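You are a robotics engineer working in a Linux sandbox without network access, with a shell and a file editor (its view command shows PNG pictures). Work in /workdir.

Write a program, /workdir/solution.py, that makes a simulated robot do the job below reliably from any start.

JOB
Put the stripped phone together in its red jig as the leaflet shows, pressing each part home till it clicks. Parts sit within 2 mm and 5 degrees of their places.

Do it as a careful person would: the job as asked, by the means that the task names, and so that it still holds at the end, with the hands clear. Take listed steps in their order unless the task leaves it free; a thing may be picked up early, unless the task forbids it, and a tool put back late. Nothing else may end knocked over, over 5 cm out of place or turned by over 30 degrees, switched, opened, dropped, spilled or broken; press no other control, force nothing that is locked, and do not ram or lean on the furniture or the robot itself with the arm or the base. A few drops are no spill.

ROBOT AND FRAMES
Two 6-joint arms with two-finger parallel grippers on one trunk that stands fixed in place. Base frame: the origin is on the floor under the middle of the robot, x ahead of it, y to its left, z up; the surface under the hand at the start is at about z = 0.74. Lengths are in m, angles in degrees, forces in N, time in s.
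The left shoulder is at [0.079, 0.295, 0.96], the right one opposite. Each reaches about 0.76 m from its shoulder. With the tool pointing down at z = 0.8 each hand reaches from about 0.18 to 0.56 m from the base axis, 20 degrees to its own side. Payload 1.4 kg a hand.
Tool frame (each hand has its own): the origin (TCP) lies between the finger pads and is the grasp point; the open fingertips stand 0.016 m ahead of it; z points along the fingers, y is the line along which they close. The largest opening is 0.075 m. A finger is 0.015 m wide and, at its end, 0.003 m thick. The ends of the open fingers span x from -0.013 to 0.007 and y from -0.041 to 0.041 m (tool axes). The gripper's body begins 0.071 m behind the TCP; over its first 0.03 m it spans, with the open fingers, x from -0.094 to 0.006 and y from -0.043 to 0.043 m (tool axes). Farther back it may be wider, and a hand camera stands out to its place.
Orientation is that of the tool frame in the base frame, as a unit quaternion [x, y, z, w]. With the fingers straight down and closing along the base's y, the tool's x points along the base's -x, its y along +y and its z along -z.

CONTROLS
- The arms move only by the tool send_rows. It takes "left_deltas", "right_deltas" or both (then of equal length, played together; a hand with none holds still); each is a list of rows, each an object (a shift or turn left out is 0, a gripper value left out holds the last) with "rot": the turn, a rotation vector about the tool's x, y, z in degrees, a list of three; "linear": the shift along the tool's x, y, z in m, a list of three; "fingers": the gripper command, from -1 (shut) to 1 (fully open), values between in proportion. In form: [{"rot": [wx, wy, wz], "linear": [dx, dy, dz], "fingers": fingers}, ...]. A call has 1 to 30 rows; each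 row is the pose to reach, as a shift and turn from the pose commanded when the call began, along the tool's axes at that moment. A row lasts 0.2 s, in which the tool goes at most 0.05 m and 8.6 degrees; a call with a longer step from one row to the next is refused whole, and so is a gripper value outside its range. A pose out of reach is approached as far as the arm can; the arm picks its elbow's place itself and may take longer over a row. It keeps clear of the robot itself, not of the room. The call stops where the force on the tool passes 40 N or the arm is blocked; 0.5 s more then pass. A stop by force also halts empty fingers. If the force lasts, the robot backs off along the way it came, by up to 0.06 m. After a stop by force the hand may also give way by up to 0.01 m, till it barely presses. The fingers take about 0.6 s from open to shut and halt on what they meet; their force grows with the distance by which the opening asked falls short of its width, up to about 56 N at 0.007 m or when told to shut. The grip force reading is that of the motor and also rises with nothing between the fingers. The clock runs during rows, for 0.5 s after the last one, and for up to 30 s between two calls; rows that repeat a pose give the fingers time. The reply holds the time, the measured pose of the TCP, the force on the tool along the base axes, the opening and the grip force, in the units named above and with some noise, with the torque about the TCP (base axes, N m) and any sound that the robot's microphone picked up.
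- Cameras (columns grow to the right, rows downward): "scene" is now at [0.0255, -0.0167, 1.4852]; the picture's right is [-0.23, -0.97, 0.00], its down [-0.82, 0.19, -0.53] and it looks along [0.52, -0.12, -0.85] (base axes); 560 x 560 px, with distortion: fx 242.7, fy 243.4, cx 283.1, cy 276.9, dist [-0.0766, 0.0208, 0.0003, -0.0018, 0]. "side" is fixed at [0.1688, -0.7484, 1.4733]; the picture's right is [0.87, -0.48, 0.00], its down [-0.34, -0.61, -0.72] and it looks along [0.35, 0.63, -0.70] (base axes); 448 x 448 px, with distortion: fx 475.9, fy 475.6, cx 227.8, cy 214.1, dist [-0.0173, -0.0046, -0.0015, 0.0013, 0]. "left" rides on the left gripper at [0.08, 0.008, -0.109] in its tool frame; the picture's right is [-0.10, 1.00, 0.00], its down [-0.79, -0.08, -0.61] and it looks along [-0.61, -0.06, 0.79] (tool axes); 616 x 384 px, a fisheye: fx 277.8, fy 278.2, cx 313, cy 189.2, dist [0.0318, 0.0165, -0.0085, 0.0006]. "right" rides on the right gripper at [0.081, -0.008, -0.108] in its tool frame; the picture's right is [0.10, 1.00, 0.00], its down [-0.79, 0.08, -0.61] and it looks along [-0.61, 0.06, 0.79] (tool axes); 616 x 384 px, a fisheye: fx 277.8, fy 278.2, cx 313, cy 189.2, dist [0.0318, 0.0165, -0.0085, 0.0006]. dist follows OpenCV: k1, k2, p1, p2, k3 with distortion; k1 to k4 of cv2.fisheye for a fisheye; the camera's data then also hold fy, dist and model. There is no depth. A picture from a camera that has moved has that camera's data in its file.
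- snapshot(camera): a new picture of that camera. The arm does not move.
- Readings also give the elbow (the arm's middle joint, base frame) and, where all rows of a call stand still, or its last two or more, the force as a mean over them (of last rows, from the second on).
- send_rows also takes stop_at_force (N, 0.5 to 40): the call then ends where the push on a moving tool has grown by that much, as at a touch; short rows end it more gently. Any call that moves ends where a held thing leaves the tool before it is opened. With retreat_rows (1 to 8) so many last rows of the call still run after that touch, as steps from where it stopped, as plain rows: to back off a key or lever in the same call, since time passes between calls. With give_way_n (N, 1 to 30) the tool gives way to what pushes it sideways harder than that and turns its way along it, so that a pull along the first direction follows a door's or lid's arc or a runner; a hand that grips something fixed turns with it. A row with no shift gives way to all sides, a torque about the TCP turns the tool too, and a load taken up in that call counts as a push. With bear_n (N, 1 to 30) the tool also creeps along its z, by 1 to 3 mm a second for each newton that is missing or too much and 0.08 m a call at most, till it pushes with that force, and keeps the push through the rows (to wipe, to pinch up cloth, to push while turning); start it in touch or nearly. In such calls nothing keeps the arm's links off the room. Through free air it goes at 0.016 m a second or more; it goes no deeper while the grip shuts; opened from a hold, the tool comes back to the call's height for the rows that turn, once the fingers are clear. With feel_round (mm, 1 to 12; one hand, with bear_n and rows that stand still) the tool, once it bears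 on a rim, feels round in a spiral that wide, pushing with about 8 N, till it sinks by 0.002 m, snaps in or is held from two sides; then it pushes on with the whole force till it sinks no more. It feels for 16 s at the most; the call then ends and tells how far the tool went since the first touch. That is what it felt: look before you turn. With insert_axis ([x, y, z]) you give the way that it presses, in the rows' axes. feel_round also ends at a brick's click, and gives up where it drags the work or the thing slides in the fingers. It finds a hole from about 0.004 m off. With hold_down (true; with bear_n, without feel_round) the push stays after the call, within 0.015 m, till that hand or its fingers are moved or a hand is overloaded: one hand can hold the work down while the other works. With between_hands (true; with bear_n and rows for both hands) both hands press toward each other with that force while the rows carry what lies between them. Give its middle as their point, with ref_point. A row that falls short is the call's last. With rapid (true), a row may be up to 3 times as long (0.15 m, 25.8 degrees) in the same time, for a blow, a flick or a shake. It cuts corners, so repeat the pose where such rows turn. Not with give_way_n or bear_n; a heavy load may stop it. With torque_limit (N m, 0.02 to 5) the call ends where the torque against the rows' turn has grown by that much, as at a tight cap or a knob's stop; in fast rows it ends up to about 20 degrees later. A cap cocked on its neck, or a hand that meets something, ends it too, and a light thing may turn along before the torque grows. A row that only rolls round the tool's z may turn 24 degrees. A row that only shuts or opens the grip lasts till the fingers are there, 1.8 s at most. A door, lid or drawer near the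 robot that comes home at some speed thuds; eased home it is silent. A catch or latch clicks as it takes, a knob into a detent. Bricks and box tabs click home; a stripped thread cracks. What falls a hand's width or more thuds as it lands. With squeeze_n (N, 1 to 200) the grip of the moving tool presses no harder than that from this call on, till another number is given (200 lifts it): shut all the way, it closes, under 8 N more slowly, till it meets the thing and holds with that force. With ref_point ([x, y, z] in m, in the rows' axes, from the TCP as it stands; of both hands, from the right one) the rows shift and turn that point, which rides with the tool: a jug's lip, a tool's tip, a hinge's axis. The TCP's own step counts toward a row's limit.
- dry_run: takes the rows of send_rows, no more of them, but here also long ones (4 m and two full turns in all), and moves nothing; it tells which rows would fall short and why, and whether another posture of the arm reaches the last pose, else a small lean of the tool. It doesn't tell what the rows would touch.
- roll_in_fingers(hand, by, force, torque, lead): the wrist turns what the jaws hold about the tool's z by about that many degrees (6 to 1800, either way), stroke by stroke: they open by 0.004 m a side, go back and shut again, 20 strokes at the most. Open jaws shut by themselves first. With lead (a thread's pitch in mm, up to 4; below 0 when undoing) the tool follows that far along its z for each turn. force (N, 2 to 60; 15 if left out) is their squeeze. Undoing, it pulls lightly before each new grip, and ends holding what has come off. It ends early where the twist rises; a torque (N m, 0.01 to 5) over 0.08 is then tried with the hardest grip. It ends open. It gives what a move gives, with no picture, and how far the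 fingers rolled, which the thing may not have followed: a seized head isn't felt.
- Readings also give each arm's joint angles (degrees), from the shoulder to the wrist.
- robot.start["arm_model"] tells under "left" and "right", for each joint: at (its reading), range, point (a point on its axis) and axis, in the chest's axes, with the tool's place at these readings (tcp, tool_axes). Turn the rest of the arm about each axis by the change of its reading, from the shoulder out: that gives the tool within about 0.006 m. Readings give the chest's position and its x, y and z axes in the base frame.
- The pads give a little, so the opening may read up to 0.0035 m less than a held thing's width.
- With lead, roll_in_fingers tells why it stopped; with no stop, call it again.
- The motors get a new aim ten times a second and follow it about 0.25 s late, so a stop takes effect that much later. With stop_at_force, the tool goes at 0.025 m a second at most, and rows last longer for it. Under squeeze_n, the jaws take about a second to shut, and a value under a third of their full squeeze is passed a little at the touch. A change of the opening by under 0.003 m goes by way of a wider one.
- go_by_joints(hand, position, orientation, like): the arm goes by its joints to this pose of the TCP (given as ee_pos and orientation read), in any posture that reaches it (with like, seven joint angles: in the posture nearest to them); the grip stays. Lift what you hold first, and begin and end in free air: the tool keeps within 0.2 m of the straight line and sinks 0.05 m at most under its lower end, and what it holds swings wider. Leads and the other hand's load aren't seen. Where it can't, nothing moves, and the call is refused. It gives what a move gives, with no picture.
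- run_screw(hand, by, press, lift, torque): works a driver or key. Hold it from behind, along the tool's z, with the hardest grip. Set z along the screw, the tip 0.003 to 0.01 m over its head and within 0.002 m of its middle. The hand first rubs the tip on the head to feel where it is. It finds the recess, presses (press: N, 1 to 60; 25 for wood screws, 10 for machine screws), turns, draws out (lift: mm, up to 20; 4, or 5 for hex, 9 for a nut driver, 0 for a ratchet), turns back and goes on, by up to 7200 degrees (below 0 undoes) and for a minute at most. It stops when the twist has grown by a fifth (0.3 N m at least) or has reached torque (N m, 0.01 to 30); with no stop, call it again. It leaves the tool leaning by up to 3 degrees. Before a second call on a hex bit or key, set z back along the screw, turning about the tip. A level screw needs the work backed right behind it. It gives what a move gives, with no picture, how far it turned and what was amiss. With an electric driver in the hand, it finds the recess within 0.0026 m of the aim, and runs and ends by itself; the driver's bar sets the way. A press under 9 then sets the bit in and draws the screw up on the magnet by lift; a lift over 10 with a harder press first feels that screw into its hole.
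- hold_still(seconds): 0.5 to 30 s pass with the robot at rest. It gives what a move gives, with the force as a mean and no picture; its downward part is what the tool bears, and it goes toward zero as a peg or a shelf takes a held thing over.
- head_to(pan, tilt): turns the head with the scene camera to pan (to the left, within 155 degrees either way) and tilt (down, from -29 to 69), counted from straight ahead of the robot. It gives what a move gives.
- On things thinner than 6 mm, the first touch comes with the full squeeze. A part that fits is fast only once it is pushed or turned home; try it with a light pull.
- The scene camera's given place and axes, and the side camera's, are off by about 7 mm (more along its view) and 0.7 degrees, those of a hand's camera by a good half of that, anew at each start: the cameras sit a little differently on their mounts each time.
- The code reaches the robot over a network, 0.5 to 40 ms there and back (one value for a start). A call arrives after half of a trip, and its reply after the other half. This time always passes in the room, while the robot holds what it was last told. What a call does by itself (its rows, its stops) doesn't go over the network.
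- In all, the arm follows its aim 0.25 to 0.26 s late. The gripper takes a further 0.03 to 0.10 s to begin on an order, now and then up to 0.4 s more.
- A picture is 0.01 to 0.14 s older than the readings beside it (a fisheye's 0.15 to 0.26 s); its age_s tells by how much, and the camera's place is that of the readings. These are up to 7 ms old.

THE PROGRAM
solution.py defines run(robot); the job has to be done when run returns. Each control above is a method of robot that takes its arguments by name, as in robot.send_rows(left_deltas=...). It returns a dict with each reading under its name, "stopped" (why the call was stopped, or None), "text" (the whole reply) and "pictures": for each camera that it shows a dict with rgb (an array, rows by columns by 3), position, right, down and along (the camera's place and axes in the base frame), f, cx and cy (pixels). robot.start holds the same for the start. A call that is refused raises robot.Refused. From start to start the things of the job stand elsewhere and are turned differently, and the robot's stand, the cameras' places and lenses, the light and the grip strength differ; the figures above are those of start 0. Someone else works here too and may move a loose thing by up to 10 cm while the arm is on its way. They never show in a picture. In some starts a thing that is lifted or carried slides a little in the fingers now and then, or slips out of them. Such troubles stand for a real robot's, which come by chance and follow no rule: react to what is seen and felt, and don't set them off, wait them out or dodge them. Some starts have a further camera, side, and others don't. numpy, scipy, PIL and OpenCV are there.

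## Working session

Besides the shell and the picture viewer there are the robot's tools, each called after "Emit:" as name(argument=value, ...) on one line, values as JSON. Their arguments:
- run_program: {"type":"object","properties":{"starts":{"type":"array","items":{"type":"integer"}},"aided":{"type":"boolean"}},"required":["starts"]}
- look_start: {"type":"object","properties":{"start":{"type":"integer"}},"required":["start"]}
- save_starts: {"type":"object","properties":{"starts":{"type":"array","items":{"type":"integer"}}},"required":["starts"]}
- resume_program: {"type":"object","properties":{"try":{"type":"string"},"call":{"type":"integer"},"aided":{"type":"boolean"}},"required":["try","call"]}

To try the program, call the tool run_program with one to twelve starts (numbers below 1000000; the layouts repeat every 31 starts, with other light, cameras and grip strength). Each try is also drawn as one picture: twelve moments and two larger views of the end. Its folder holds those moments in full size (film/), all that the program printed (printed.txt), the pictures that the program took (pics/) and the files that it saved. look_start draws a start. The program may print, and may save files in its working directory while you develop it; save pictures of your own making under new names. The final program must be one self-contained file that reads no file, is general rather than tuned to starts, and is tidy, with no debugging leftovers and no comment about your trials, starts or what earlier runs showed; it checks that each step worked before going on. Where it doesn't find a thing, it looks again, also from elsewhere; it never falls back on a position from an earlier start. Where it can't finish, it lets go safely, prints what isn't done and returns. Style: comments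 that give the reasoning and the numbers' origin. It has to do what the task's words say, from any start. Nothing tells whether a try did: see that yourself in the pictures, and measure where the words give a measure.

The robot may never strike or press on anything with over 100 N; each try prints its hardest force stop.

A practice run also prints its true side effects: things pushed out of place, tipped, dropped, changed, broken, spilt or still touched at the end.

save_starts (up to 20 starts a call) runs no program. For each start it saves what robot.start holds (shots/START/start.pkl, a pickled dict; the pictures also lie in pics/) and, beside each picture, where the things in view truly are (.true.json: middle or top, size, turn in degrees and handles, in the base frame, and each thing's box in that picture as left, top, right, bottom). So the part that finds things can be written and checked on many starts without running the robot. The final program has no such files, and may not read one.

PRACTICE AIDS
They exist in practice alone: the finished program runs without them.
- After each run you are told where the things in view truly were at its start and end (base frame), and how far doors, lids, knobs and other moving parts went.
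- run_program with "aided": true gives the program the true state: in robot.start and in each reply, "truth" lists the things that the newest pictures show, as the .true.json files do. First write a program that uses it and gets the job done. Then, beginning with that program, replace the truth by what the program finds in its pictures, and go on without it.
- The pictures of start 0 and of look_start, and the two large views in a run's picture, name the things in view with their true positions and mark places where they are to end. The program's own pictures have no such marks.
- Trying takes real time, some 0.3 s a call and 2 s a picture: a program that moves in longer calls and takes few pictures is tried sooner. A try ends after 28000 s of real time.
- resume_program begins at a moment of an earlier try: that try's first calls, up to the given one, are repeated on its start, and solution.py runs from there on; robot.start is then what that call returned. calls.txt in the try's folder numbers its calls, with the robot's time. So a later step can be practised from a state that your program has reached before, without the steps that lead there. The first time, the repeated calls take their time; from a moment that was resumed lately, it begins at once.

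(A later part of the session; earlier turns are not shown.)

```bash
cd /workdir; cat src/h_job.py
```

```text
# ---------------------------------------------------------------- the job

# Where a hand is out of the head camera's view, and where it is out of the other hand's way.
ASIDE = {"left": pose(upright(45), (215, 480, 950)), "right": pose(upright(-45), (215, -480, 950))}
WAITING = {"left": pose(upright(0), (330, 330, 835)), "right": pose(upright(0), (330, -330, 835))}
CARRY = 40.0                    # the tips' height on the way: twice that of the tallest part on its post
SQUEEZE = 20.0                  # just over a third of the full squeeze, below which the jaws overshoot
BACKWARD, FORWARD = -38, 66     # the leans at which the gripper's body nears the bench, and the wrist its stop


def level(T, z):
    return flat(T[0, 3], T[1, 3], z, yaw_of(T))


def is_level(T):
    return T[2, 2] > np.cos(DEG)


def offset(P, S):
    """How far P lies from S along the axes of S, and how far it is turned."""
    return unstep(inv(S) @ P)[[0, 1, 5]]


def gap(plate, T, points):
    """How far the nearest of the points lies outside the plate at T; below 0 if inside."""
    return (abs(carry(inv(T), points)[..., :2]) - plate.size / 2).max(-1).min()


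def rim(thing, T):
    return carry(T, along_edges(at_height(outline(*thing.size), 0), 12))


def rest_of(part):
    return LARGE if part in LARGE_PARTS else SMALL


def faces_up(grip, lean):
    """How far the top of an upset part points upward once the hand has taken on this lean."""
    return (upright(0, lean) @ (inv(grip.tool) @ grip.part.attitude)[:3, :3])[2, 2]


class Places(UserDict):
    """Poses that are kept relative to the fixed jig, since the reckoning's frame shifts as it learns."""

    def __init__(self, reckoning):
        super().__init__()
        self.reckoning = reckoning

    def __setitem__(self, thing, T):
        self.data[thing] = inv(self.reckoning.place(JIG.name)) @ T

    def __getitem__(self, thing):
        T = self.data[thing]
        return self.reckoning.place(JIG.name) @ T


class Job:
    def __init__(self, robot):
        self.robot, self.reckoning, self.sounds = robot, Reckoning(), []
        self.left, self.right = self.hands = [Hand(robot, name, self.reckoning, self.sounds) for name in FOOT]
        self.beside = {SMALL: self.left, LARGE: self.right, JIG: self.right}
        self.lies = Places(self.reckoning)      # where the parts lie that have left their posts
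        self.borrowed = Places(self.reckoning)  # where the rests stood before they were pulled nearer
        self.shape = {}         # whether a part lies right way up, on its back or on an edge
        self.fitted = []
        self.heard = 0          # how many of the sounds came before the present part was taken up
        self.laid_with = {}     # the grip with which each part was laid in
        self.misses = []        # the parts and headings of the grips that have failed
        self.not_at = []        # the parts and places at which they were looked for in vain
        self.dropped = None     # a part that has fallen and is yet to be looked for
        self.trail = []         # where the present part has been, or seemed to be, since it was last taken up
        self.silent = {}        # how often each part has been pressed in vain since it last fell

    # ------------------------------------------------------------ what is where

    def place(self, plate):
        return self.reckoning.place(plate.name)

    def seat(self, part):
        return self.place(JIG) @ part.seat

    def where(self, part):
        return self.lies.get(part, self.place(rest_of(part)) @ part.slot)

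    def clicks(self):
        """How many parts are home, going by the sounds."""
        return self.sounds.count("snap") - self.sounds.count("pop")

    def snapped(self):
        return self.sounds[self.heard:][-1:] == ["snap"]

    def ground(self, points, but):
        """The height of whatever stands at each of these points, leaving out one part."""
        blocks = [(p.size, self.place(p), p.top) for p in (JIG, SMALL, LARGE)]
        blocks.append((PANEL.size, self.place(JIG), CHASSIS))
        for p in ORDER:
            blocks += [(p.post.size, self.place(rest_of(p)) @ post, 0) for post in p.posts]
            if p != but and not (p is FRAME and p in self.fitted):
                blocks.append((p.size, self.where(p), p.top))
        z = np.full(len(points), TABLE)
        for size, T, top in blocks:
            xy = (points[:, :2] - T[:2, 3]) @ np.linalg.inv(T[:2, :2]).T
            z = np.where((abs(xy) < size / 2).all(1), np.maximum(z, xy @ T[2, :2] + T[2, 3] + top), z)
        return z

    def settled(self, part, T):
        """The pose in which the part comes to lie if it is let go at T: with its middle as low as can be."""
        for P in (shifted(self.seat(part), z=PROUD), self.place(rest_of(part)) @ part.slot):
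            if norm((T - P)[:2, 3]) < 5:
                return level(T, P[2, 3])
        xy = grid(part.size - 3, 2.5)
        z = self.ground(carry(level(T, 0), at_height(xy, 0)), part)
        # Slopes have a price, so that it stays level unless it overhangs by more than 2.5 mm.
        *both_ways, middle = linprog([2.5] * 4 + [1], -np.c_[xy, -xy, np.ones(len(xy))], -z).x
        a, b = np.subtract(both_ways[:2], both_ways[2:])
        if np.hypot(a, b) > 0.7:
            # From so steep a lean it slides off.
            return level(T, z.min())
        return level(T, middle) @ step([0, 0, 0, np.arctan(b) / DEG, -np.arctan(a) / DEG, 0])

    def blocked(self, grip, room=10):
        """How high over the part's underside the fingers, opened with so much room, meet something."""
        points = [(x, side * (grip.width / 2 + y), z) for z, near, far, thick in np.linspace(*TIP, 5)
                  for x in np.linspace(near, far, 5) for y in np.linspace(2, room / 2 + thick, 3) for side in (-1, 1)]
        points = carry(grip.at(self.where(grip.part)), points)
        return (self.ground(points, grip.part) - points[:, 2]).max()

    def too_low(self, T, part):
        """By how much the bulk of a far leaning hand at T comes too low."""
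        points = carry(T, BULK)
        return (self.ground(points, part) - points[:, 2]).max() + 3

    def as_now(self, plate):
        """The plate without the parts that have left it."""
        left = [p for p in ORDER if rest_of(p) is plate and (p not in self.lies or self.on_post(p))]
        return plate if plate is JIG else rest(plate.name, plate.size, left)

    def overview(self, plates):
        """Finds plates with the head camera, with the arms out of its way."""
        for hand in self.hands:
            hand.reset(ASIDE[hand.name])
        for pan in (None, 0, -25, 25):
            if pan is not None:
                self.robot.head_to(pan=pan, tilt=55)
            view = View(self.robot.snapshot(camera="scene")["pictures"]["scene"])
            bench = inv(view.told) @ flat(500, -150, TABLE)
            colour, free = view.from_above(bench, 170, 5)
            view.grey = np.median(colour[free], 0)
            for plate in list(plates):
                if plate.name in self.reckoning.slot:
                    T, score = next(search(view, self.as_now(plate), inv(view.told) @ self.place(plate), 220, 40))
                else:
                    T, score = next(search(view, plate, bench, 450))
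                note("overview", plate.name, (view.told @ T)[:2, 3], yaw_of(view.told @ T), score)
                if score > 0.34:
                    self.reckoning.put(plate.name, view.told @ T, (12, 2))
                    plates = [p for p in plates if p is not plate]
            if not plates:
                return
        raise Setback(f"the {plates[0].name} isn't to be seen")

    def approach(self, plate):
        """Takes a closer look at a plate that the head camera has found to within 30 mm."""
        hand = self.beside[plate]
        self.use(hand)
        hand.arrive(self.over(hand, self.place(plate)[:3, 3], 110), 110, opening=75)
        view = hand.look()
        # From afar, a plate's ends are hard to tell apart.
        T = inv(hand.camera()) @ self.place(plate)
        found = [next(search(view, self.as_now(plate), T @ flat(0, 0, 0, yaw), 55, 10)) for yaw in (0, 90, 180, 270)]
        best = np.argmax([score for _, score in found])
        note("turns", plate.name, np.array([score for _, score in found]), offset(found[best][0], T))
        if best:
            self.reckoning.put(plate.name, self.place(plate) @ flat(0, 0, 0, 90 * best), (12, 2))
        hand.sight(view, plate, found[best][0])
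        hand.arrive(self.over(hand, self.place(plate)[:3, 3], 60), 60)
        if plate not in self.look(hand).plates:
            raise Setback(f"the {plate.name} isn't where it seemed")

    def survey(self):
        """Finds the plates, and lets each arm learn its errors from them."""
        self.reckoning.forget()
        self.overview([JIG, SMALL, LARGE])
        for plate, hand in self.beside.items():
            self.approach(plate)
            if plate is not LARGE:
                # Between the jig and the small rest, both arms see both.
                hand.arrive(self.over(hand, (self.place(JIG) + self.place(SMALL))[:3, 3] / 2, 90), 60)
                self.look(hand)

    def find_again(self, plate):
        """Looks for a rest from afar and from close by; says whether it has been moved."""
        before = self.place(plate)
        self.overview([plate])
        self.approach(plate)
        return abs(offset(self.place(plate), before)).max() > 12

    def over(self, hand, point, height, side=0):
        """A pose from which the hand's camera sees a point well: as far out as the arm allows.

        With a side given, 1 or -1, the wrist may roll that way, which takes the camera 170 mm farther.
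        """
        foot = FOOT[hand.name][:2]
        out = point[:2] - foot
        heading = np.arctan2(out[1], out[0]) / DEG
        if side and norm(out) > 440:
            R = upright(heading + 90 * side)
            return tip_at(R, np.r_[foot + out * min(1, 485 / norm(out)) - 30 * R[:2, 0], TABLE + height])
        far = np.clip(norm(out) + 30, 280, 440)
        R = upright(heading, np.clip((norm(out) - far) / 8, 0, 20))
        return tip_at(R, np.r_[foot + out / norm(out) * far, TABLE + height])

    def look(self, hand, view=None):
        """A picture from the hand; the plates in it tell where the hand truly is."""
        view, tip = view or hand.look(), hand.tip()
        near = sorted((JIG, SMALL, LARGE), key=lambda p: gap(p, self.place(p), tip))
        view.plates = [p for p in near if gap(p, self.place(p), tip) < 70 + tip[2] - TABLE and hand.sight(view, p)]
        note("look", self.robot.n, hand.name, [p.name for p in view.plates], "innov", hand.tip() - tip)
        return view

    def matches(self, camera, view, part, P, reach, turns):
        """Where the part matches the picture near P, and how well; the best first."""
        for T, score in search(view, part, inv(camera) @ P, reach, turns):
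            T, eye = camera @ T, camera[:3, 3]
            for _ in range(2):
                # The height that it is taken to lie at shifts it along the line of sight.
                top, rise = carry(T, (0, 0, part.top)), self.settled(part, T)[2, 3] - T[2, 3]
                T = shifted(T, *(top - eye) * rise / (top[2] - eye[2]))
            yield self.settled(part, T), score

    def locate(self, hand, view, part, half):
        """Finds the part near where it is thought to lie."""
        camera, before = hand.camera(), self.where(part)
        P, score = next(self.matches(camera, view, part, before, half, 10 + half / 2))
        note("locate", part.name, round(score, 2), offset(P, before))
        # The farther from its expected place, the better the match has to be.
        if score < np.interp(norm(offset(P, before)[:2]), (3, 10), (0.18, 0.3)):
            # A part that leans on something may match only from afar. If it was found here again, it is here.
            if score > 0.08 and self.doubts(part, before):
                return before
            raise Lost(f"the {part.name} isn't there")
        spread = [2, 2, 0.1, 0.2, 0.2, 4] if is_level(P) else [3, 3, 2, 5, 5, 5]
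        T = P if part.upset else camera @ fit_faces(view, part.faces, part.paints, inv(camera) @ P, spread)[0]
        self.lies[part] = level(T, P[2, 3]) if is_level(P) else T
        note("   fit", offset(self.lies[part], before), round(self.lies[part][2, 3] - TABLE, 1), "tilt", np.arccos([P[2, 2] - 1e-9, T[2, 2] - 1e-9]) / DEG, tr(self.robot, part, self))
        return self.lies[part]

    def doubts(self, part, P):
        """How often the part, lying so, has been looked for in vain at P."""
        return sum(p is part and norm((P - T)[:2, 3]) < 6 for p, T in self.not_at)

    def hide_others(self, camera, view, part):
        """Leaves out of a picture what might be mistaken for the part, or for its edges."""
        for other in ORDER:
            if other != part and (other not in self.fitted or other.radius < 15):
                view.hide(carry(inv(camera) @ self.where(other), np.vstack(other.faces)), 1)
            if part.radius < 15 and other.radius < 15:
                post = inv(camera) @ self.place(SMALL) @ other.slot
                view.hide(carry(post, at_height(outline(*other.post.size), REST - POSTS, -2)), 1)
        walls = [(p.size, self.place(p), 0, p.top) for p in (JIG, SMALL, LARGE)]
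        if part not in (FRAME, PANEL):
            walls.append((PANEL.size, self.place(JIG), JIG.top, CHASSIS))
        for size, T, low, high in walls:
            for k in range(4):
                view.hide(carry(inv(camera) @ T, at_height(outline(*size)[[k - 1, k]], low, high)), 1)

    def strays(self, camera, view, part):
        """How the part might lie, also on its back or an edge, where something unexpected shows beside its trail."""
        scene = [(JIG, self.place(JIG)), (ON_JIG, self.place(JIG))]
        scene += [(rest(p.name, p.size, []), self.place(p)) for p in (SMALL, LARGE)]
        scene += [(p.post, self.place(rest_of(p)) @ post) for p in ORDER for post in p.posts]
        scene += [(p, self.where(p)) for p in ORDER if p != part]
        odd = unexpected(view, [(thing, inv(camera) @ T) for thing, T in scene])
        count, blobs = cv2.connectedComponents(cv2.dilate(odd, np.ones((3, 3))))
        found = []
        for blob in ((blobs == k) & (odd > 0) for k in range(1, count)):
            ray = camera[:3, :3] @ view.rays()[blob].mean(0)
            spot = camera[:3, 3] + ray * (TABLE + 8 - camera[2, 3]) / min(ray[2], -0.1)
            # Behind the jig lies the leaflet, with pictures of the parts.
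            reach = 130 if spot[0] < self.place(JIG)[0, 3] + 90 else 60
            if (15 < blob.sum() < 8 * (part.radius * view.focal[0] / norm(spot - camera[:3, 3])) ** 2
                    and norm(self.trail - spot[:2], axis=1).min() < reach):
                found.append((blob, flat(*spot)))
        for blob, spot in sorted(found, key=lambda pair: -pair[0].sum())[:4]:
< truncated lines 285-508 >
....robot, part, self) if within == 0.9 + 0.1 * look else "")
            return (norm(miss[:2]) + abs(miss[5]) * DEG * part.radius / 2 < within
                    and abs(miss[2] - height) < 2 * within and not hand.touches())
        hand.arrive(shifted(self.seat(part), z=height + 3) @ inv(held), CARRY)
        # Should the part snap in while it is held, lifting it would pull the phone out of the jig.
        for look in range(5):
            if self.snapped():
                break
            self.check_hold(hand)
            view = hand.look()
            held = self.measure_hold(view, grip, as_taken)
            hand.held = grip, held
            view.hide(carry(hand.in_camera @ held, np.vstack(part.faces)), 2)
            if JIG not in self.look(hand, view).plates:
                raise Setback("the jig isn't in sight")
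            if near(0.9 + 0.1 * look):
                break
            # Friction allows no small corrections, so the hand comes down afresh till it is near enough.
            for k in range(12):
                hand.arrive(shifted(self.seat(part), z=height) @ inv(held))
                if self.snapped() or near(0.65 + 0.05 * k):
                    break
                height += 0.3 * hand.touches()
            hand.relax()
        self.let_go(hand, 7)
        note("opened", unstep(inv(self.seat(part)) @ hand.tool() @ held))
        hand.send(hand.rise(20))

    def stance(self, grip):
        """Tool axes for pressing. Leaning tips would tip a small part, so the hand stands as upright
        as it can; with the wrist rolled sideways it reaches 50 mm farther."""
        point = shifted(self.seat(grip.part) @ grip.part.push, z=25)[:3, 3]
        out = point - FOOT["right"]
        heading = np.arctan2(out[1], out[0]) / DEG
        own = wrap(yaw_of(self.seat(grip.part)) + grip.heading - heading)
        for lean, roll in product(range(40), (own, np.copysign(95, own))):
            R = upright(heading, lean) @ turn(2, -roll)
            if leeway(inverse("right", tip_at(R, point))) > 10:
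                return R
        raise Setback(f"the {grip.part.name}'s seat is out of reach")

    def inspect(self, grip):
        """A picture of the part at its seat, from the stance in which it is pressed."""
        point = carry(self.seat(grip.part), (0, 0, grip.part.height + 10))
        self.right.arrive(tip_at(self.stance(grip), point), CHASSIS + 10, opening=min(75, grip.width + 12))
        return self.look(self.right)

    def press(self, grip):
        """Presses on the part with the shut fingertips, harder and harder, till something clicks."""
        hand, part, heard = self.right, grip.part, len(self.sounds)
        top = part.top if part.radius > 10 else part.height
        T = tip_at(self.stance(grip), carry(self.where(part) @ part.push, (0, 0, top)))
        hand.arrive(shifted(T, z=8), opening=0)
        if part.push[0, 3]:
            self.look(hand)
        hand.arrive(T, press=2)
        note("touch", (hand.tool() - T)[:3, 3], hand.force, "lean", round(np.arccos(-T[2, 2]) / DEG))
        # A part that lies right goes in with 2 to 4 N, a large one with up to 9 N.
        for last, force in ((2, 4), (4, 6), (6, 9), (9, 13))[:2 if part.radius < 20 else 4]:
            if "snap" in self.sounds[heard:]:
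                break
            hand.send([hand.q + hand.lag + hand.load((0, 0, -f)) for f in np.linspace(last, force, 3)[1:]])
            note("press", force, (hand.tool() - T)[:3, 3], hand.force)
        hand.send(hand.rise(20))

    def pull(self, plate, target):
        """Slides a rest over the bench by a free post."""
        hand, post, slot = self.beside[plate], HANDLE[plate].post, HANDLE[plate].slot
        grip = self.choose(hand, post, "xy", [T @ slot for T in (self.place(plate), target)])
        if grip is None:
            raise Setback(f"the {plate.name} is out of reach")
        self.use(hand)
        hand.arrive(grip.at(self.place(plate) @ slot, 16), CARRY, opening=grip.width + 20)
        self.reckoning.loosen(plate.name)
        if plate not in self.look(hand).plates:
            self.find_again(plate)
            return
        start = self.place(plate)
        hand.arrive(grip.at(start @ slot, -5))
        hand.grip(0, 7, squeeze_n=40)
        note("handle", grip, hand.opening)
        if abs(hand.opening - grip.width) < 4:
            hold, way = inv(start) @ hand.tool(), unstep(inv(start) @ target)
            path = [hand.joints(start @ step(t * way) @ hold) for t in np.linspace(0, 1, int(norm(way) / 5) + 3)]
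            lead = hand.STICK * np.clip(np.gradient(path, axis=0) / 0.15, -1, 1)
            try:
                hand.send(list(path + 0.6 * lead + hand.load((0, 0, -2))) + path[-1:])
            finally:
                self.reckoning.put(plate.name, hand.tool() @ inv(hold), (8, 3))
            note("pulled", offset(self.place(plate), target), hand.force, hand.opening)
        hand.grip(grip.width + 16, 3)
        hand.arrive(grip.at(self.place(plate) @ slot, 40))
        self.look(hand)
        note("rest at", offset(self.place(plate), target))

    def too_far(self, part, P, spare):
        """Whether the part at P could be taken only with a nearly straight arm, which is unsteady."""
        if part in LARGE_PARTS:
            return not self.seating_grip(part, P, least=spare)
        return min(norm(P[:2, 3] - foot[:2]) for foot in FOOT.values()) > 555

    def bring_nearer(self, part):
        """Pulls the part's rest just so far that all that is left on it is well within reach, if it can."""
        plate = rest_of(part)
        start, foot = self.place(plate), FOOT[self.beside[plate].name]
        left = [p for p in self.to_do() if rest_of(p) is plate]

        def will_do(T):
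            swept = np.vstack([rim(plate, start @ step(t * unstep(inv(start) @ T))) for t in (0.25, 0.5, 1)])
            clear = min(15, gap(JIG, self.place(JIG), rim(plate, start)))
            return (max(norm((T @ p.slot)[:2, 3] - foot[:2]) for p in left) < 505
                    and gap(JIG, self.place(JIG), swept) >= clear
                    and gap(plate, T, rim(JIG, self.place(JIG))) > 0)
        for x, y, yaw in sorted(product(range(0, -241, -10), range(-60, 61, 20), (0, -10, 10, -20, 20)), key=norm):
            T = shifted(start, x, y) @ flat(0, 0, 0, yaw)
            if will_do(T) and not self.too_far(part, T @ part.slot, 16):
                note("pull by", x, y, yaw)
                self.borrowed.setdefault(plate, start)
                self.lies.pop(part, None)
                self.pull(plate, T)
                return True
        return False

    # ------------------------------------------------------------ the steps

    def take_to_seat(self, part):
        """Brings the part one stage nearer to its seat."""
        P = self.where(part)
        if (self.on_post(part) and HANDLE[rest_of(part)] in self.fitted and self.too_far(part, P, 8)
                and self.bring_nearer(part)):
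            return

        def as_usual(grip):
            # The small parts are taken flush with the tips, as only level ground allows.
            if part in self.laid_with and norm((P - self.seat(part))[:2, 3]) < 5:
                return True
            height = self.blocked(grip)
            return height < 1 and (height > -1 or part in LARGE_PARTS and self.on_post(part))
        grip = is_level(P) and not part.upset and self.seating_grip(part, P, fit=as_usual)
        note("stage", part.name, P[:3, 3], yaw_of(P), grip)
        if grip:
            if self.pick(self.right, grip):
                self.lay_in()
            return
        hand, grip, least = self.turning_grip(part, P) or self.any_grip(part, P)
        note("relay", hand.name, grip)
        if self.pick(hand, grip, least):
            lean = max(BACKWARD, FORWARD, key=lambda lean: faces_up(grip, lean))
            if part.upset and faces_up(grip, lean) > 0.1:
                self.tip_over(hand, lean)
            else:
                self.set_down(hand)

    def turning_grip(self, part, P):
        """A grip that leans so far back that an upset part can be turned past its edge; None if there is no room."""
        for grip in (Grip(part, heading, BACKWARD) for heading in (0, 180, 90, -90) if part.upset):
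            if (grip.width < 65 and faces_up(grip, FORWARD) > 0.1 and self.blocked(grip) < 1
                    and self.too_low(grip.at(P), part) < 0 and leeway(inverse("right", grip.at(P))) > 5):
                return self.right, grip, 0

    def any_grip(self, part, P):
        """A hand and a grip with which the part can be taken at all, and the least leeway that they have."""
        hands = sorted(self.hands, key=lambda hand: norm(FOOT[hand.name] - P[:3, 3]))
        across = "x" if part.on_edge else "y" if part.size[0] > 70 else "xy"
        for most, least, hand in product((1, 2.5, 5, 30), (0, -25), hands):
            grip = self.choose(hand, part, across, [P], least, lambda grip: self.blocked(grip) < most)
            if grip:
                return hand, grip, least
        raise Lost(f"the {part.name} is out of reach")

    def lies_right(self, grip, within):
        """Whether the part lies near enough to its seat to be pressed. A click doesn't straighten it."""
        part = grip.part
        miss = offset(self.locate(self.right, self.inspect(grip), part, 8), self.seat(part))
        note("lies", miss)
        return norm(miss[:2]) < within and abs(miss[2]) < min(3.6, 2 / part.radius / DEG)

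    def press_home(self, part):
        """Presses the part, if it lies at its seat, till it clicks; says whether it has."""
        if part.upset or part not in self.laid_with or norm(offset(self.where(part), self.seat(part))[:2]) > 8:
            return False
        for first in (True, False):
            if self.snapped():
                break
            # A gentle press does no harm, so the first is tried even if the part seems rather far off.
            if not self.lies_right(self.laid_with[part], 2.6 if first or "snap" in self.sounds[self.heard:] else 1.4):
                return False
            self.press(self.laid_with[part])
            if part in self.silent and first:
                self.silent[part] += 1
        note("HOME?", self.sounds[self.heard:], tr(self.robot, part, self))
        return "snap" in self.sounds[self.heard:]

    def mend(self):
        """A pop tells that a part has come out, but not which: those on top are pressed again."""
        last = self.fitted[-1]
        on_top = [p for i, p in enumerate(self.fitted)
                  if all(gap(q, q.seat, (p.seat @ p.push)[:3, 3]) > 0 for q in self.fitted[i + 1:])]
        for part in sorted(on_top, key=lambda p: (p is last, gap(last, last.seat, rim(p, p.seat)))):
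            if self.clicks() >= len(self.fitted):
                return
            note("mend", part.name)
            grip = self.laid_with[part]
            if norm(offset(self.locate(self.right, self.inspect(grip), part, 8), self.seat(part))[:2]) > 4:
                self.fitted.remove(part)
                return
            self.lies[part] = self.seat(part)
            self.press(grip)

    def recover(self):
        """After a setback: whatever is still held is laid down, and the hands go clear."""
        # A stop sets the commanded poses of both hands to where they stand.
        self.left.stopped = self.right.stopped = self.left.stopped or self.right.stopped
        for hand in self.hands:
            if hand.held and not self.holds(hand) and not self.snapped():
                self.dropped = hand.held[0].part
                self.trail = list(np.linspace(self.where(self.dropped)[:2, 3], hand.tip()[:2], 30))
            if hand.held and (self.snapped() or not self.holds(hand)):
                self.let_go(hand, 10)
            if hand.stopped:
                hand.start_afresh()
            if hand.held:
                part = hand.held[0].part.right_way_up
                self.set_down(hand)
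                self.hunt(part)
        if self.dropped:
            part, self.dropped = self.dropped.right_way_up, None
            self.shape[part], self.silent[part] = part, 0
            self.hunt(part)

    def fit(self, part):
        """Takes the part a stage farther; says whether it is home."""
        shape = self.shape.get(part, part)
        try:
            if not self.press_home(shape):
                # Some parts look the same from both sides. One that has fallen and won't click is on its back.
                if self.silent.get(part, 0) >= (2 if part.upsets else 4) and not shape.upset:
                    shape = self.shape[part] = part.on_back
                self.take_to_seat(shape)
                return False
        except Lost:
            self.not_at.append((shape, self.where(part)))
            self.hunt(part)
            raise
        self.lies[part], self.trail = self.seat(part), []
        self.silent.pop(part, None)
        self.fitted = [p for p in ORDER if p is part or p in self.fitted]
        return True

    def put_back(self, plate):
        if abs(offset(self.place(plate), self.borrowed[plate])).max() < 20:
            return True
        self.pull(plate, self.borrowed[plate])
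        return False

    def leave(self):
        for hand in self.hands:
            self.park(hand)

    def attempt(self, tries, action, *things):
        """Repeats an action as long as it meets a setback or says False; says whether it got through."""
        for _ in range(tries):
            try:
                self.recover()
                if action(*things) is not False:
                    return True
            except (Setback, self.robot.Refused, np.linalg.LinAlgError) as trouble:
                print(f"Setback: {trouble}.")
        return False

    def to_do(self):
        return [part for part in ORDER if part not in self.fitted]

    def assemble(self):
        # Each part covers or holds earlier ones, so work ends at the first that won't go in.
        for _ in range(len(ORDER) + 5):
            self.heard = len(self.sounds)
            note("=====", [p.name for p in self.to_do()[:1]], self.robot.n, self.robot.last["clock"], self.clicks())
            if not self.to_do() or not self.attempt(30, self.fit, self.to_do()[0]):
                return
            self.attempt(2, self.mend)


def run(robot):
    job = Job(robot)
    if job.attempt(3, job.survey):
        job.assemble()
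    for plate in job.borrowed:
        if not job.attempt(5, job.put_back, plate):
            print(f"Not done: the {plate.name} isn't back in its place.")
    if not job.attempt(3, job.leave):
        print("Not done: the hands aren't clear.")
    if job.to_do():
        print("Not fitted:", ", ".join(part.name for part in job.to_do()))
    elif job.clicks() < len(ORDER):
        print("Not sure: a part popped out and wasn't heard to go home again.")
    else:
        print("All parts have clicked home.")
```

```bash
cd /workdir; sed -n 283,512p src/h_job.py
```

```text
                found.append((blob, flat(*spot)))
        for blob, spot in sorted(found, key=lambda pair: -pair[0].sum())[:4]:
            rated = []
            for shape in (part, *part.upsets):
                for P, score in islice(self.matches(camera, view, shape, self.settled(shape, spot),
                                                    4 + 0.7 * part.radius, 180), 2):
                    cover = view.cover(carry(inv(camera) @ P, np.vstack(shape.faces))) * view.free > 0
                    # A true match mostly shares over half of its pixels with the patch, a false one hardly any.
                    rated.append((shape, P, score * min(3 * np.sum(cover & blob) / np.sum(cover | blob), 1.4)))
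            note("stray", blob.sum(), [("U" if not s.upset else "E" if s.on_edge else "B") + "%.2f" % v for s, _, v in rated])
            # A plain back fits many things, so it must fit far better than the top does.
            yield max(rated, key=lambda match: match[2] * (0.55 if match[0].upset else 1))

    def candidates(self, camera, view, part, around):
        """The likeliest shapes and poses of the part, beside its trail or within 130 mm of a place, with scores."""
        yield part, *next(self.matches(camera, view, part, self.where(part), 15, 25))
        yield from self.strays(camera, view, part)
        self.hide_others(camera, view, part)
        for P, _ in islice(self.matches(camera, view, part, around, 130, 180), 4):
            yield part, *next(self.matches(camera, view, part, P, 6, 18))

    def hunt(self, part):
        """Looks for a part that has fallen, or been moved with or without its rest."""
        if self.on_post(part) and self.find_again(rest_of(part)):
            self.lies.pop(part, None)
            return
        self.trail.append(self.where(part)[:2, 3])
        best, most = (part, self.where(part)), 0.2
        # Beyond the rests stand other people's things, so the hands look there from this side.
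        low, high = (300, self.place(LARGE)[1, 3] - 90, 0), (600, self.place(SMALL)[1, 3] + 90, np.inf)
        for k, (along, x, y) in enumerate(((1, 0, 0), (0.6, 60, 0), (0.3, -70, 0), (1, 0, 120), (1, 0, -120),
                                           (1, -70, 140), (1, -70, -140))):
            around = flat(*self.trail[int(along * (len(self.trail) - 1))] + (x, y), TABLE + 6)
            hand = min(self.hands, key=lambda hand: norm(FOOT[hand.name] - around[:3, 3]))
            self.use(hand)
            side = (-1) ** (k + len(self.not_at))
            hand.arrive(self.over(hand, np.clip(around[:3, 3], low, high), 70, side), 60, opening=75)
            view = self.look(hand)
            for shape, P, score in self.candidates(hand.camera(), view, part, around):
                # It mostly lies close to its trail, seldom over 110 mm away or where it wasn't before.
                score *= np.interp(norm(self.trail - P[:2, 3], axis=1).min(), (15, 40, 110, 220), (1.15, 1, 1, 0.75))
                score *= 0.65 ** self.doubts(shape, P)
                note("hunt", "U" if not shape.upset else "E" if shape.on_edge else "B", P[:3, 3], round(yaw_of(P)), round(np.arccos(P[2, 2] - 1e-9) / DEG), score, tr(self.robot, part, self))
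                if score > most:
                    best, most = (shape, P), score
            # The part itself mostly scores over 0.5, other things seldom over 0.45.
            if most > 0.62 - 0.04 * k + 0.2 * best[0].upset:
                break
        self.shape[part], self.lies[part] = best

    # ------------------------------------------------------------ handling

    def use(self, hand):
        """Sends the other hand out of this one's way."""
        for other in self.hands:
            if other is not hand:
                self.park(other)

    def park(self, hand):
        if norm((WAITING[hand.name] - hand.tool())[:3, 3]) > 30 and hand.tip()[2] < TABLE + 160:
            path = hand.rise(max(TABLE + 60 - hand.tip()[2], 1))
            hand.send(path + hand.swing(path[-1], hand.joints(WAITING[hand.name])))

    def choose(self, hand, part, across, poses, least=0, fit=lambda grip: True):
        """The most upright grip that the arm can take with the part at each of these poses,
        at the last with the least leeway given."""
        def worth(grip):
            room = [min(leeway(inverse(hand.name, grip.at(T, h))) for h in (0, 25)) for T in poses]
            if room[-1] < least or min(room[:-1], default=0) < 0:
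                return -np.inf
            return (min(*room, 16) - 0.2 * abs(grip.lean) - 0.1 * abs(grip.along)
                    - 4 * self.misses.count((part, grip.heading)))
        ranked = sorted(((worth(grip), grip) for grip in grips(part, across)), key=lambda pair: -pair[0])
        return next((grip for value, grip in ranked if value > -np.inf and fit(grip)), None)

    def sees_end(self, grip, height=4.0):
        """Whether one of the jig's ends is in sight with the part held over its seat."""
        view, hand = View(self.right.picture), self.right
        jig = hand.in_camera @ inv(grip.at(grip.part.seat, height))
        hide_gripper(view, hand.in_camera, grip.width)
        view.hide(carry(jig @ shifted(grip.part.seat, z=height), np.vstack(grip.part.faces)), 2)
        points = [[(side * x, y, JIG.top) for side in (-1, 1) for y in range(-48, 49, 3)] for x in (86, 97)]
        return view.sample(view.project(carry(jig, points)))[1].all(0).sum() >= 8

    def seating_grip(self, part, *poses, least=0, fit=lambda grip: True):
        return self.choose(self.right, part, part.across, [self.seat(part), *poses], least,
                           lambda grip: fit(grip) and self.sees_end(grip))

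    def pick(self, hand, grip, least=0):
        """Takes the part from where it lies; says False if it lies too differently for this grip."""
        part, before, self.heard = grip.part, self.where(grip.part), len(self.sounds)
        in_phone = gap(PANEL, self.place(JIG), before[:3, 3]) < 0
        self.use(hand)
        around = self.ground(carry(before, at_height(grid(part.size + 60, 5), 0)), part).max()
        room = 9 if in_phone or self.blocked(grip, 16) > 1 else 16
        hand.arrive(grip.at(before, max(16, around + 9 - before[2, 3])), CARRY, opening=min(75, grip.width + room))
        if gap(rest_of(part), self.place(rest_of(part)), before[:3, 3]) < 0:
            self.reckoning.loosen(rest_of(part).name)
        try:
            P = self.locate(hand, self.look(hand), part, 8 if in_phone or self.trail else 25)
        except Lost:
            self.misses.append((part, grip.heading))
            raise
        if abs(unstep(inv(before) @ P)).max() > 12 or leeway(inverse(hand.name, grip.at(P))) < least - 4:
            return False
        # On a post, and over the phone's pocket walls, the tips go by sight. On the bench, and beside
        # the flex on the battery, they go down till they touch what the part lies on.
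        by_sight = self.on_post(part) or in_phone and part != FLEX
        tips = part.tips if self.on_post(part) else min(0.8, part.top - 1.1) if by_sight else 0.0
        touch = 0.0 if by_sight else 2.0
        T = grip.at(P, tips)

        def near(more):
            miss = unstep(inv(T) @ hand.tool())
            note("pick miss", miss, hand.force)
            return norm(miss[:2]) < 1.6 + more and abs(miss[2]) < (0.5 if in_phone else 0.9) + more + touch
        for k in range(10 if by_sight else 3):
            hand.arrive(T, press=touch)
            if near(0.1 * k):
                if by_sight:
                    hand.relax()
                if near(0.1 * k + 0.4):
                    break
        if (hand.tool() - T)[2, 3] < part.top + 2.5:
            # Shutting farther than needed for the squeeze would only make a miss worse.
            hand.grip(grip.width - 5, 7, press=touch, squeeze_n=SQUEEZE)
        note("closed", hand.opening, hand.reply[hand.name + "_grasp_force"], unstep(inv(T) @ hand.tool()))
        if not hand.squeezes() or not -3 < hand.opening - grip.width < 1.5:
            self.misses.append((part, grip.heading))
            hand.grip(min(75, grip.width + 9), 3)
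            # After every second miss, it is in doubt whether the part is there at all.
            raise (Setback if sum(p == part for p, _ in self.misses) % 2 else Lost)(
                f"the fingers missed the {part.name}")
        # The jaws have centred the part and turned it square to themselves.
        x, _, z = (flat(0, 0, 0, -grip.heading) @ inv(P) @ hand.tool() @ inv(grip.tool))[:3, 3]
        hand.held = grip, inv(Grip(part, grip.heading, grip.lean, grip.along + x).at(np.eye(4), 0 if touch else z))
        self.trail = []
        return True

    def on_post(self, part):
        P = self.where(part)
        return is_level(P) and abs(P[2, 3] - TABLE - POSTS) < 0.1 and gap(JIG, self.place(JIG), P[:3, 3]) > 0

    def holds(self, hand):
        return hand.squeezes() and abs(hand.opening - hand.held[0].width) < 3.5

    def check_hold(self, hand):
        if not self.holds(hand):
            raise Setback(f"the {hand.held[0].part.name} slipped")

    def let_go(self, hand, room, press=0.0):
        grip, held = hand.held
        self.lies[grip.part], hand.held = self.settled(grip.part, hand.tool() @ held), None
        hand.grip(min(75, grip.width + room), 2, press=press)

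    def free_spot(self, part, *uses):
        """The best pose for a part on the bare bench; each use is a hand and its pose in the part's frame."""
        nearest = -75 if uses[0][0] is self.left else -200    # the left arm must stay clear of the right
        others = [(p, self.place(p)) for p in (JIG, SMALL, LARGE)]
        others += [(p, P) for p, P in self.lies.items() if p != part and p not in self.fitted]

        def worth(T):
            clear = min(gap(p, P, T[:3, 3]) for p, P in others) - part.radius
            room = min(leeway(inverse(hand.name, T @ tool)) for hand, tool in uses)
            last = T @ uses[-1][1]
            if part.upset and room > 0:
                room -= max(self.too_low(last, part), 0)
            return (min(clear, 45) + 2 * min(room, 20) - 0.05 * abs(wrap(yaw_of(last) - 180))
                    - 0.03 * norm(T[:3, 3] - self.place(JIG)[:3, 3]))
        spot = max((flat(x, y, TABLE, yaw) for x in (310, 340, 370) for y in range(nearest, 101, 25)
                    for yaw in range(-180, 180, 15)), key=worth)
        note("spot", spot[:2, 3], yaw_of(spot), worth(spot))
        return spot

    def set_down(self, hand):
        """Lays the held part on the bare bench, where and how the right hand can best take it."""
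        grip, held = hand.held
        second = Grip(grip.part, 0, BACKWARD) if grip.part.upset else self.seating_grip(grip.part)
        spot = self.free_spot(grip.part, (hand, inv(held)), (self.right, second.tool))
        low = min(0.0, carry(inv(held), TIP_END)[2])
        hand.arrive(shifted(spot, z=-low) @ inv(held), CARRY, press=2)
        self.check_hold(hand)
        self.let_go(hand, 14, press=1)

    def tip_over(self, hand, lean):
        """Leans the hand till the top of an upset part points upward, and lets it topple onto the bare bench."""
        part = hand.held[0].part
        tool = tip_at(upright(0, lean), (0, 0, max(part.radius + 3, 50 * (lean > 0))))
        T = self.free_spot(part, (hand, tool)) @ tool
        hand.arrive(shifted(T, z=max(self.too_low(T, part), 0)), 70)
        self.check_hold(hand)
        note("tip over", lean, faces_up(hand.held[0], lean), hand.tip(), hand.force, tr(self.robot, part, self))
        self.let_go(hand, 14)
        self.dropped = part

    def hover(self, part, tips):
        """How high over its seat a part, with the tips so far under it, is clear of rims and neighbours."""
        tops = [p.seat[2, 3] + p.height for p in self.fitted if gap(part, part.seat, rim(p, p.seat)) < 4]
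        return max(PROUD + 2, max(tops + [CHASSIS + 0.8]) + 1.2 + max(tips, 0) - part.seat[2, 3])

    def measure_hold(self, view, grip, held):
        """The held part's pose in the tool's frame. It may have slid along the jaws, but hardly else."""
        part, T = grip.part, self.right.in_camera @ held
        along = np.array([1.0, 0.0] if grip.heading % 180 == 0 else [0.0, 1.0])
        found, score = next(search(view, part, T, 0.6 + 12 * along, 0, shown=0.15))
        note("held search", score, offset(found, T))
        if score < 0.1:
            raise Setback(f"the {part.name} doesn't sit right in the fingers")
        # The outline tells much about a large part, but a small one's is mixed up with shadows.
        free = (part.radius / 55) ** 2
        spread = np.r_[0.15 + free * along, 0.15 + free / 2, 0.15 + free * along[::-1], 0.5]
        T = fit_faces(view, part.faces, part.paints, T @ flat(*along * offset(found, T)[:2], 0), spread)[0]
        note("in hand", unstep(inv(self.right.in_camera @ held) @ T), self.right.opening)
        return inv(self.right.in_camera) @ T

    def lay_in(self):
        """Brings the part in the right hand over its seat, and lets it go just above."""
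        hand = self.right
        grip, as_taken = hand.held
        part, held = grip.part, as_taken
        self.laid_with[part] = grip
        height = self.hover(part, -carry(inv(held), TIP_END)[2])

        def near(within):
            miss = unstep(inv(self.seat(part)) @ hand.tool() @ held)
            note("   miss", miss, hand.force, tr(self.robot, part, self) if within == 0.9 + 0.1 * look else "")
            return (norm(miss[:2]) + abs(miss[5]) * DEG * part.radius / 2 < within
                    and abs(miss[2] - height) < 2 * within and not hand.touches())
        hand.arrive(shifted(self.seat(part), z=height + 3) @ inv(held), CARRY)
        # Should the part snap in while it is held, lifting it would pull the phone out of the jig.
```

```bash
cd /workdir; cut -c1-220 runs/029_start79/calls.txt | sed -n 1,30p; grep -n -i "snap\b\|pop\|heard\|click" runs/029_start79/calls.txt | grep -v snapshot | cut -c1-200 | head -40; ls runs/029_start79; ls runs/029_start79/pics | head; cat dev/chas.py; cat dev/L.py; cat dev/mk.sh
```

```text
1 2.2 s go_by_joints
2 3.9 s go_by_joints
3 4.0 s snapshot
4 40.1 s send_rows
5 40.1 s snapshot
6 44.5 s send_rows
7 44.5 s snapshot
8 48.0 s send_rows
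9 48.1 s snapshot
10 51.8 s send_rows
11 57.0 s send_rows
12 57.0 s snapshot
13 61.0 s send_rows
14 61.1 s snapshot
15 65.9 s send_rows
16 65.9 s snapshot
17 69.9 s send_rows
18 69.9 s snapshot
19 74.1 s send_rows
20 74.1 s snapshot
21 81.8 s send_rows
22 81.8 s snapshot
23 84.9 s send_rows
24 85.8 s send_rows
25 88.2 s send_rows
26 89.1 s send_rows
27 91.5 s send_rows
28 92.4 s send_rows
29 95.5 s send_rows
30 103.0 s send_rows
calls.txt
film
film.png
pics
printed.txt
solution.py
000_left.json
000_left.png
000_right.json
000_right.png
000_scene.json
000_scene.png
000_side.json
000_side.png
003_scene.json
003_scene.png
exec(open('/workdir/dev/L.py').read())
for run in sys.argv[2:]:
    L=load(run); last=None
    for i,(t,r,c) in enumerate(L):
        for x in r.get('truth') or []:
            if x['name']==sys.argv[1]:
                k=(x['centre'],x['yaw'],x['tilt'],x['foot_top_z'])
                if k!=last: print(run,i,c and c[0],*k,r.get('heard') or '')
                last=k
import glob,pickle,sys,time
from PIL import Image
exec(''.join(open(f).read() for f in sorted(glob.glob('/workdir/src/*.py'))))
np.set_printoptions(precision=2,suppress=True,linewidth=200)
def pics(L,h=None,tag=None):
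    out=[]
    for i,(t,r,*c) in enumerate(L):
        if 'taken' in r and (tag is None or t==tag):
            for k,p in r['pictures'].items():
                if h in (None,k): out.append((i,k,p,r))
    return out
def load(run): return pickle.load(open(f'/workdir/runs/{run}/log.pkl','rb'))
def draw(view,faces,T,box,sc=4,gamma=0.7,im=None,col=(0,255,0)):
    x0,y0,x1,y1=box
    if im is None:
        im=(255*(view.rgb[y0:y1,x0:x1].clip(0,255)/255.)**gamma).astype(np.uint8)
        im=cv2.resize(im,None,fx=sc,fy=sc,interpolation=cv2.INTER_CUBIC)
    for f in faces:
        uv=(view.project(along_edges(silhouette(carry(T,f)),8))-(x0,y0)+.5)*sc-.5
        cv2.polylines(im,[np.round(uv*16).astype(np.int32)],True,col,1,cv2.LINE_AA,4)
    return im
def sheet(ims,cols,out='/tmp/a.png'):
    h=max(i.shape[0] for i in ims);w=max(i.shape[1] for i in ims)
    W=np.zeros((h*((len(ims)+cols-1)//cols),w*cols,3),np.uint8)
    for k,i in enumerate(ims): W[k//cols*h:k//cols*h+i.shape[0],k%cols*w:k%cols*w+i.shape[1]]=i
    Image.fromarray(W).save(out)

def reading(r,h): return pose(Rotation.from_quat(r[h+'_orientation']).as_matrix(),1e3*np.array(r[h+'_ee_pos']))
def aims(L,h):
    """per log entry: list of commanded joint rows of that call (or None if unknown)"""
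    A=None; out=[]
    for t,r,c in L:
        rows=[]
        if c and c[0]=='go_by_joints' and c[1]['hand']==h: A=pose(Rotation.from_quat(c[1]['orientation']).as_matrix(),1e3*np.array(c[1]['position'])); rows=[A]
        elif c and c[0]=='send_rows' and h+'_deltas' in c[1] and A is not None:
            rows=[A@step(np.r_[1e3*np.array(x['linear']),x['rot']]) for x in c[1][h+'_deltas']]; A=rows[-1]
            if 'bear_n' in c[1] or r['stopped']: A=None
        out.append((None if A is None else inverse(h,A),[inverse(h,a) for a in rows]))
    return out
def jac(h,q):
    T=forward(h,q)
    def f(x):
        U=forward(h,x); return np.r_[(U[:3,3]-T[:3,3])/1e3,Rotation.from_matrix(U[:3,:3]@T[:3,:3].T).as_rotvec()]
    return slopes(f,q)/DEG
cd /workdir; cat src/*.py dev/wrap.py dev/$1.py > solution.py; python3 -c "compile(open('solution.py').read(),'s','exec')"
```

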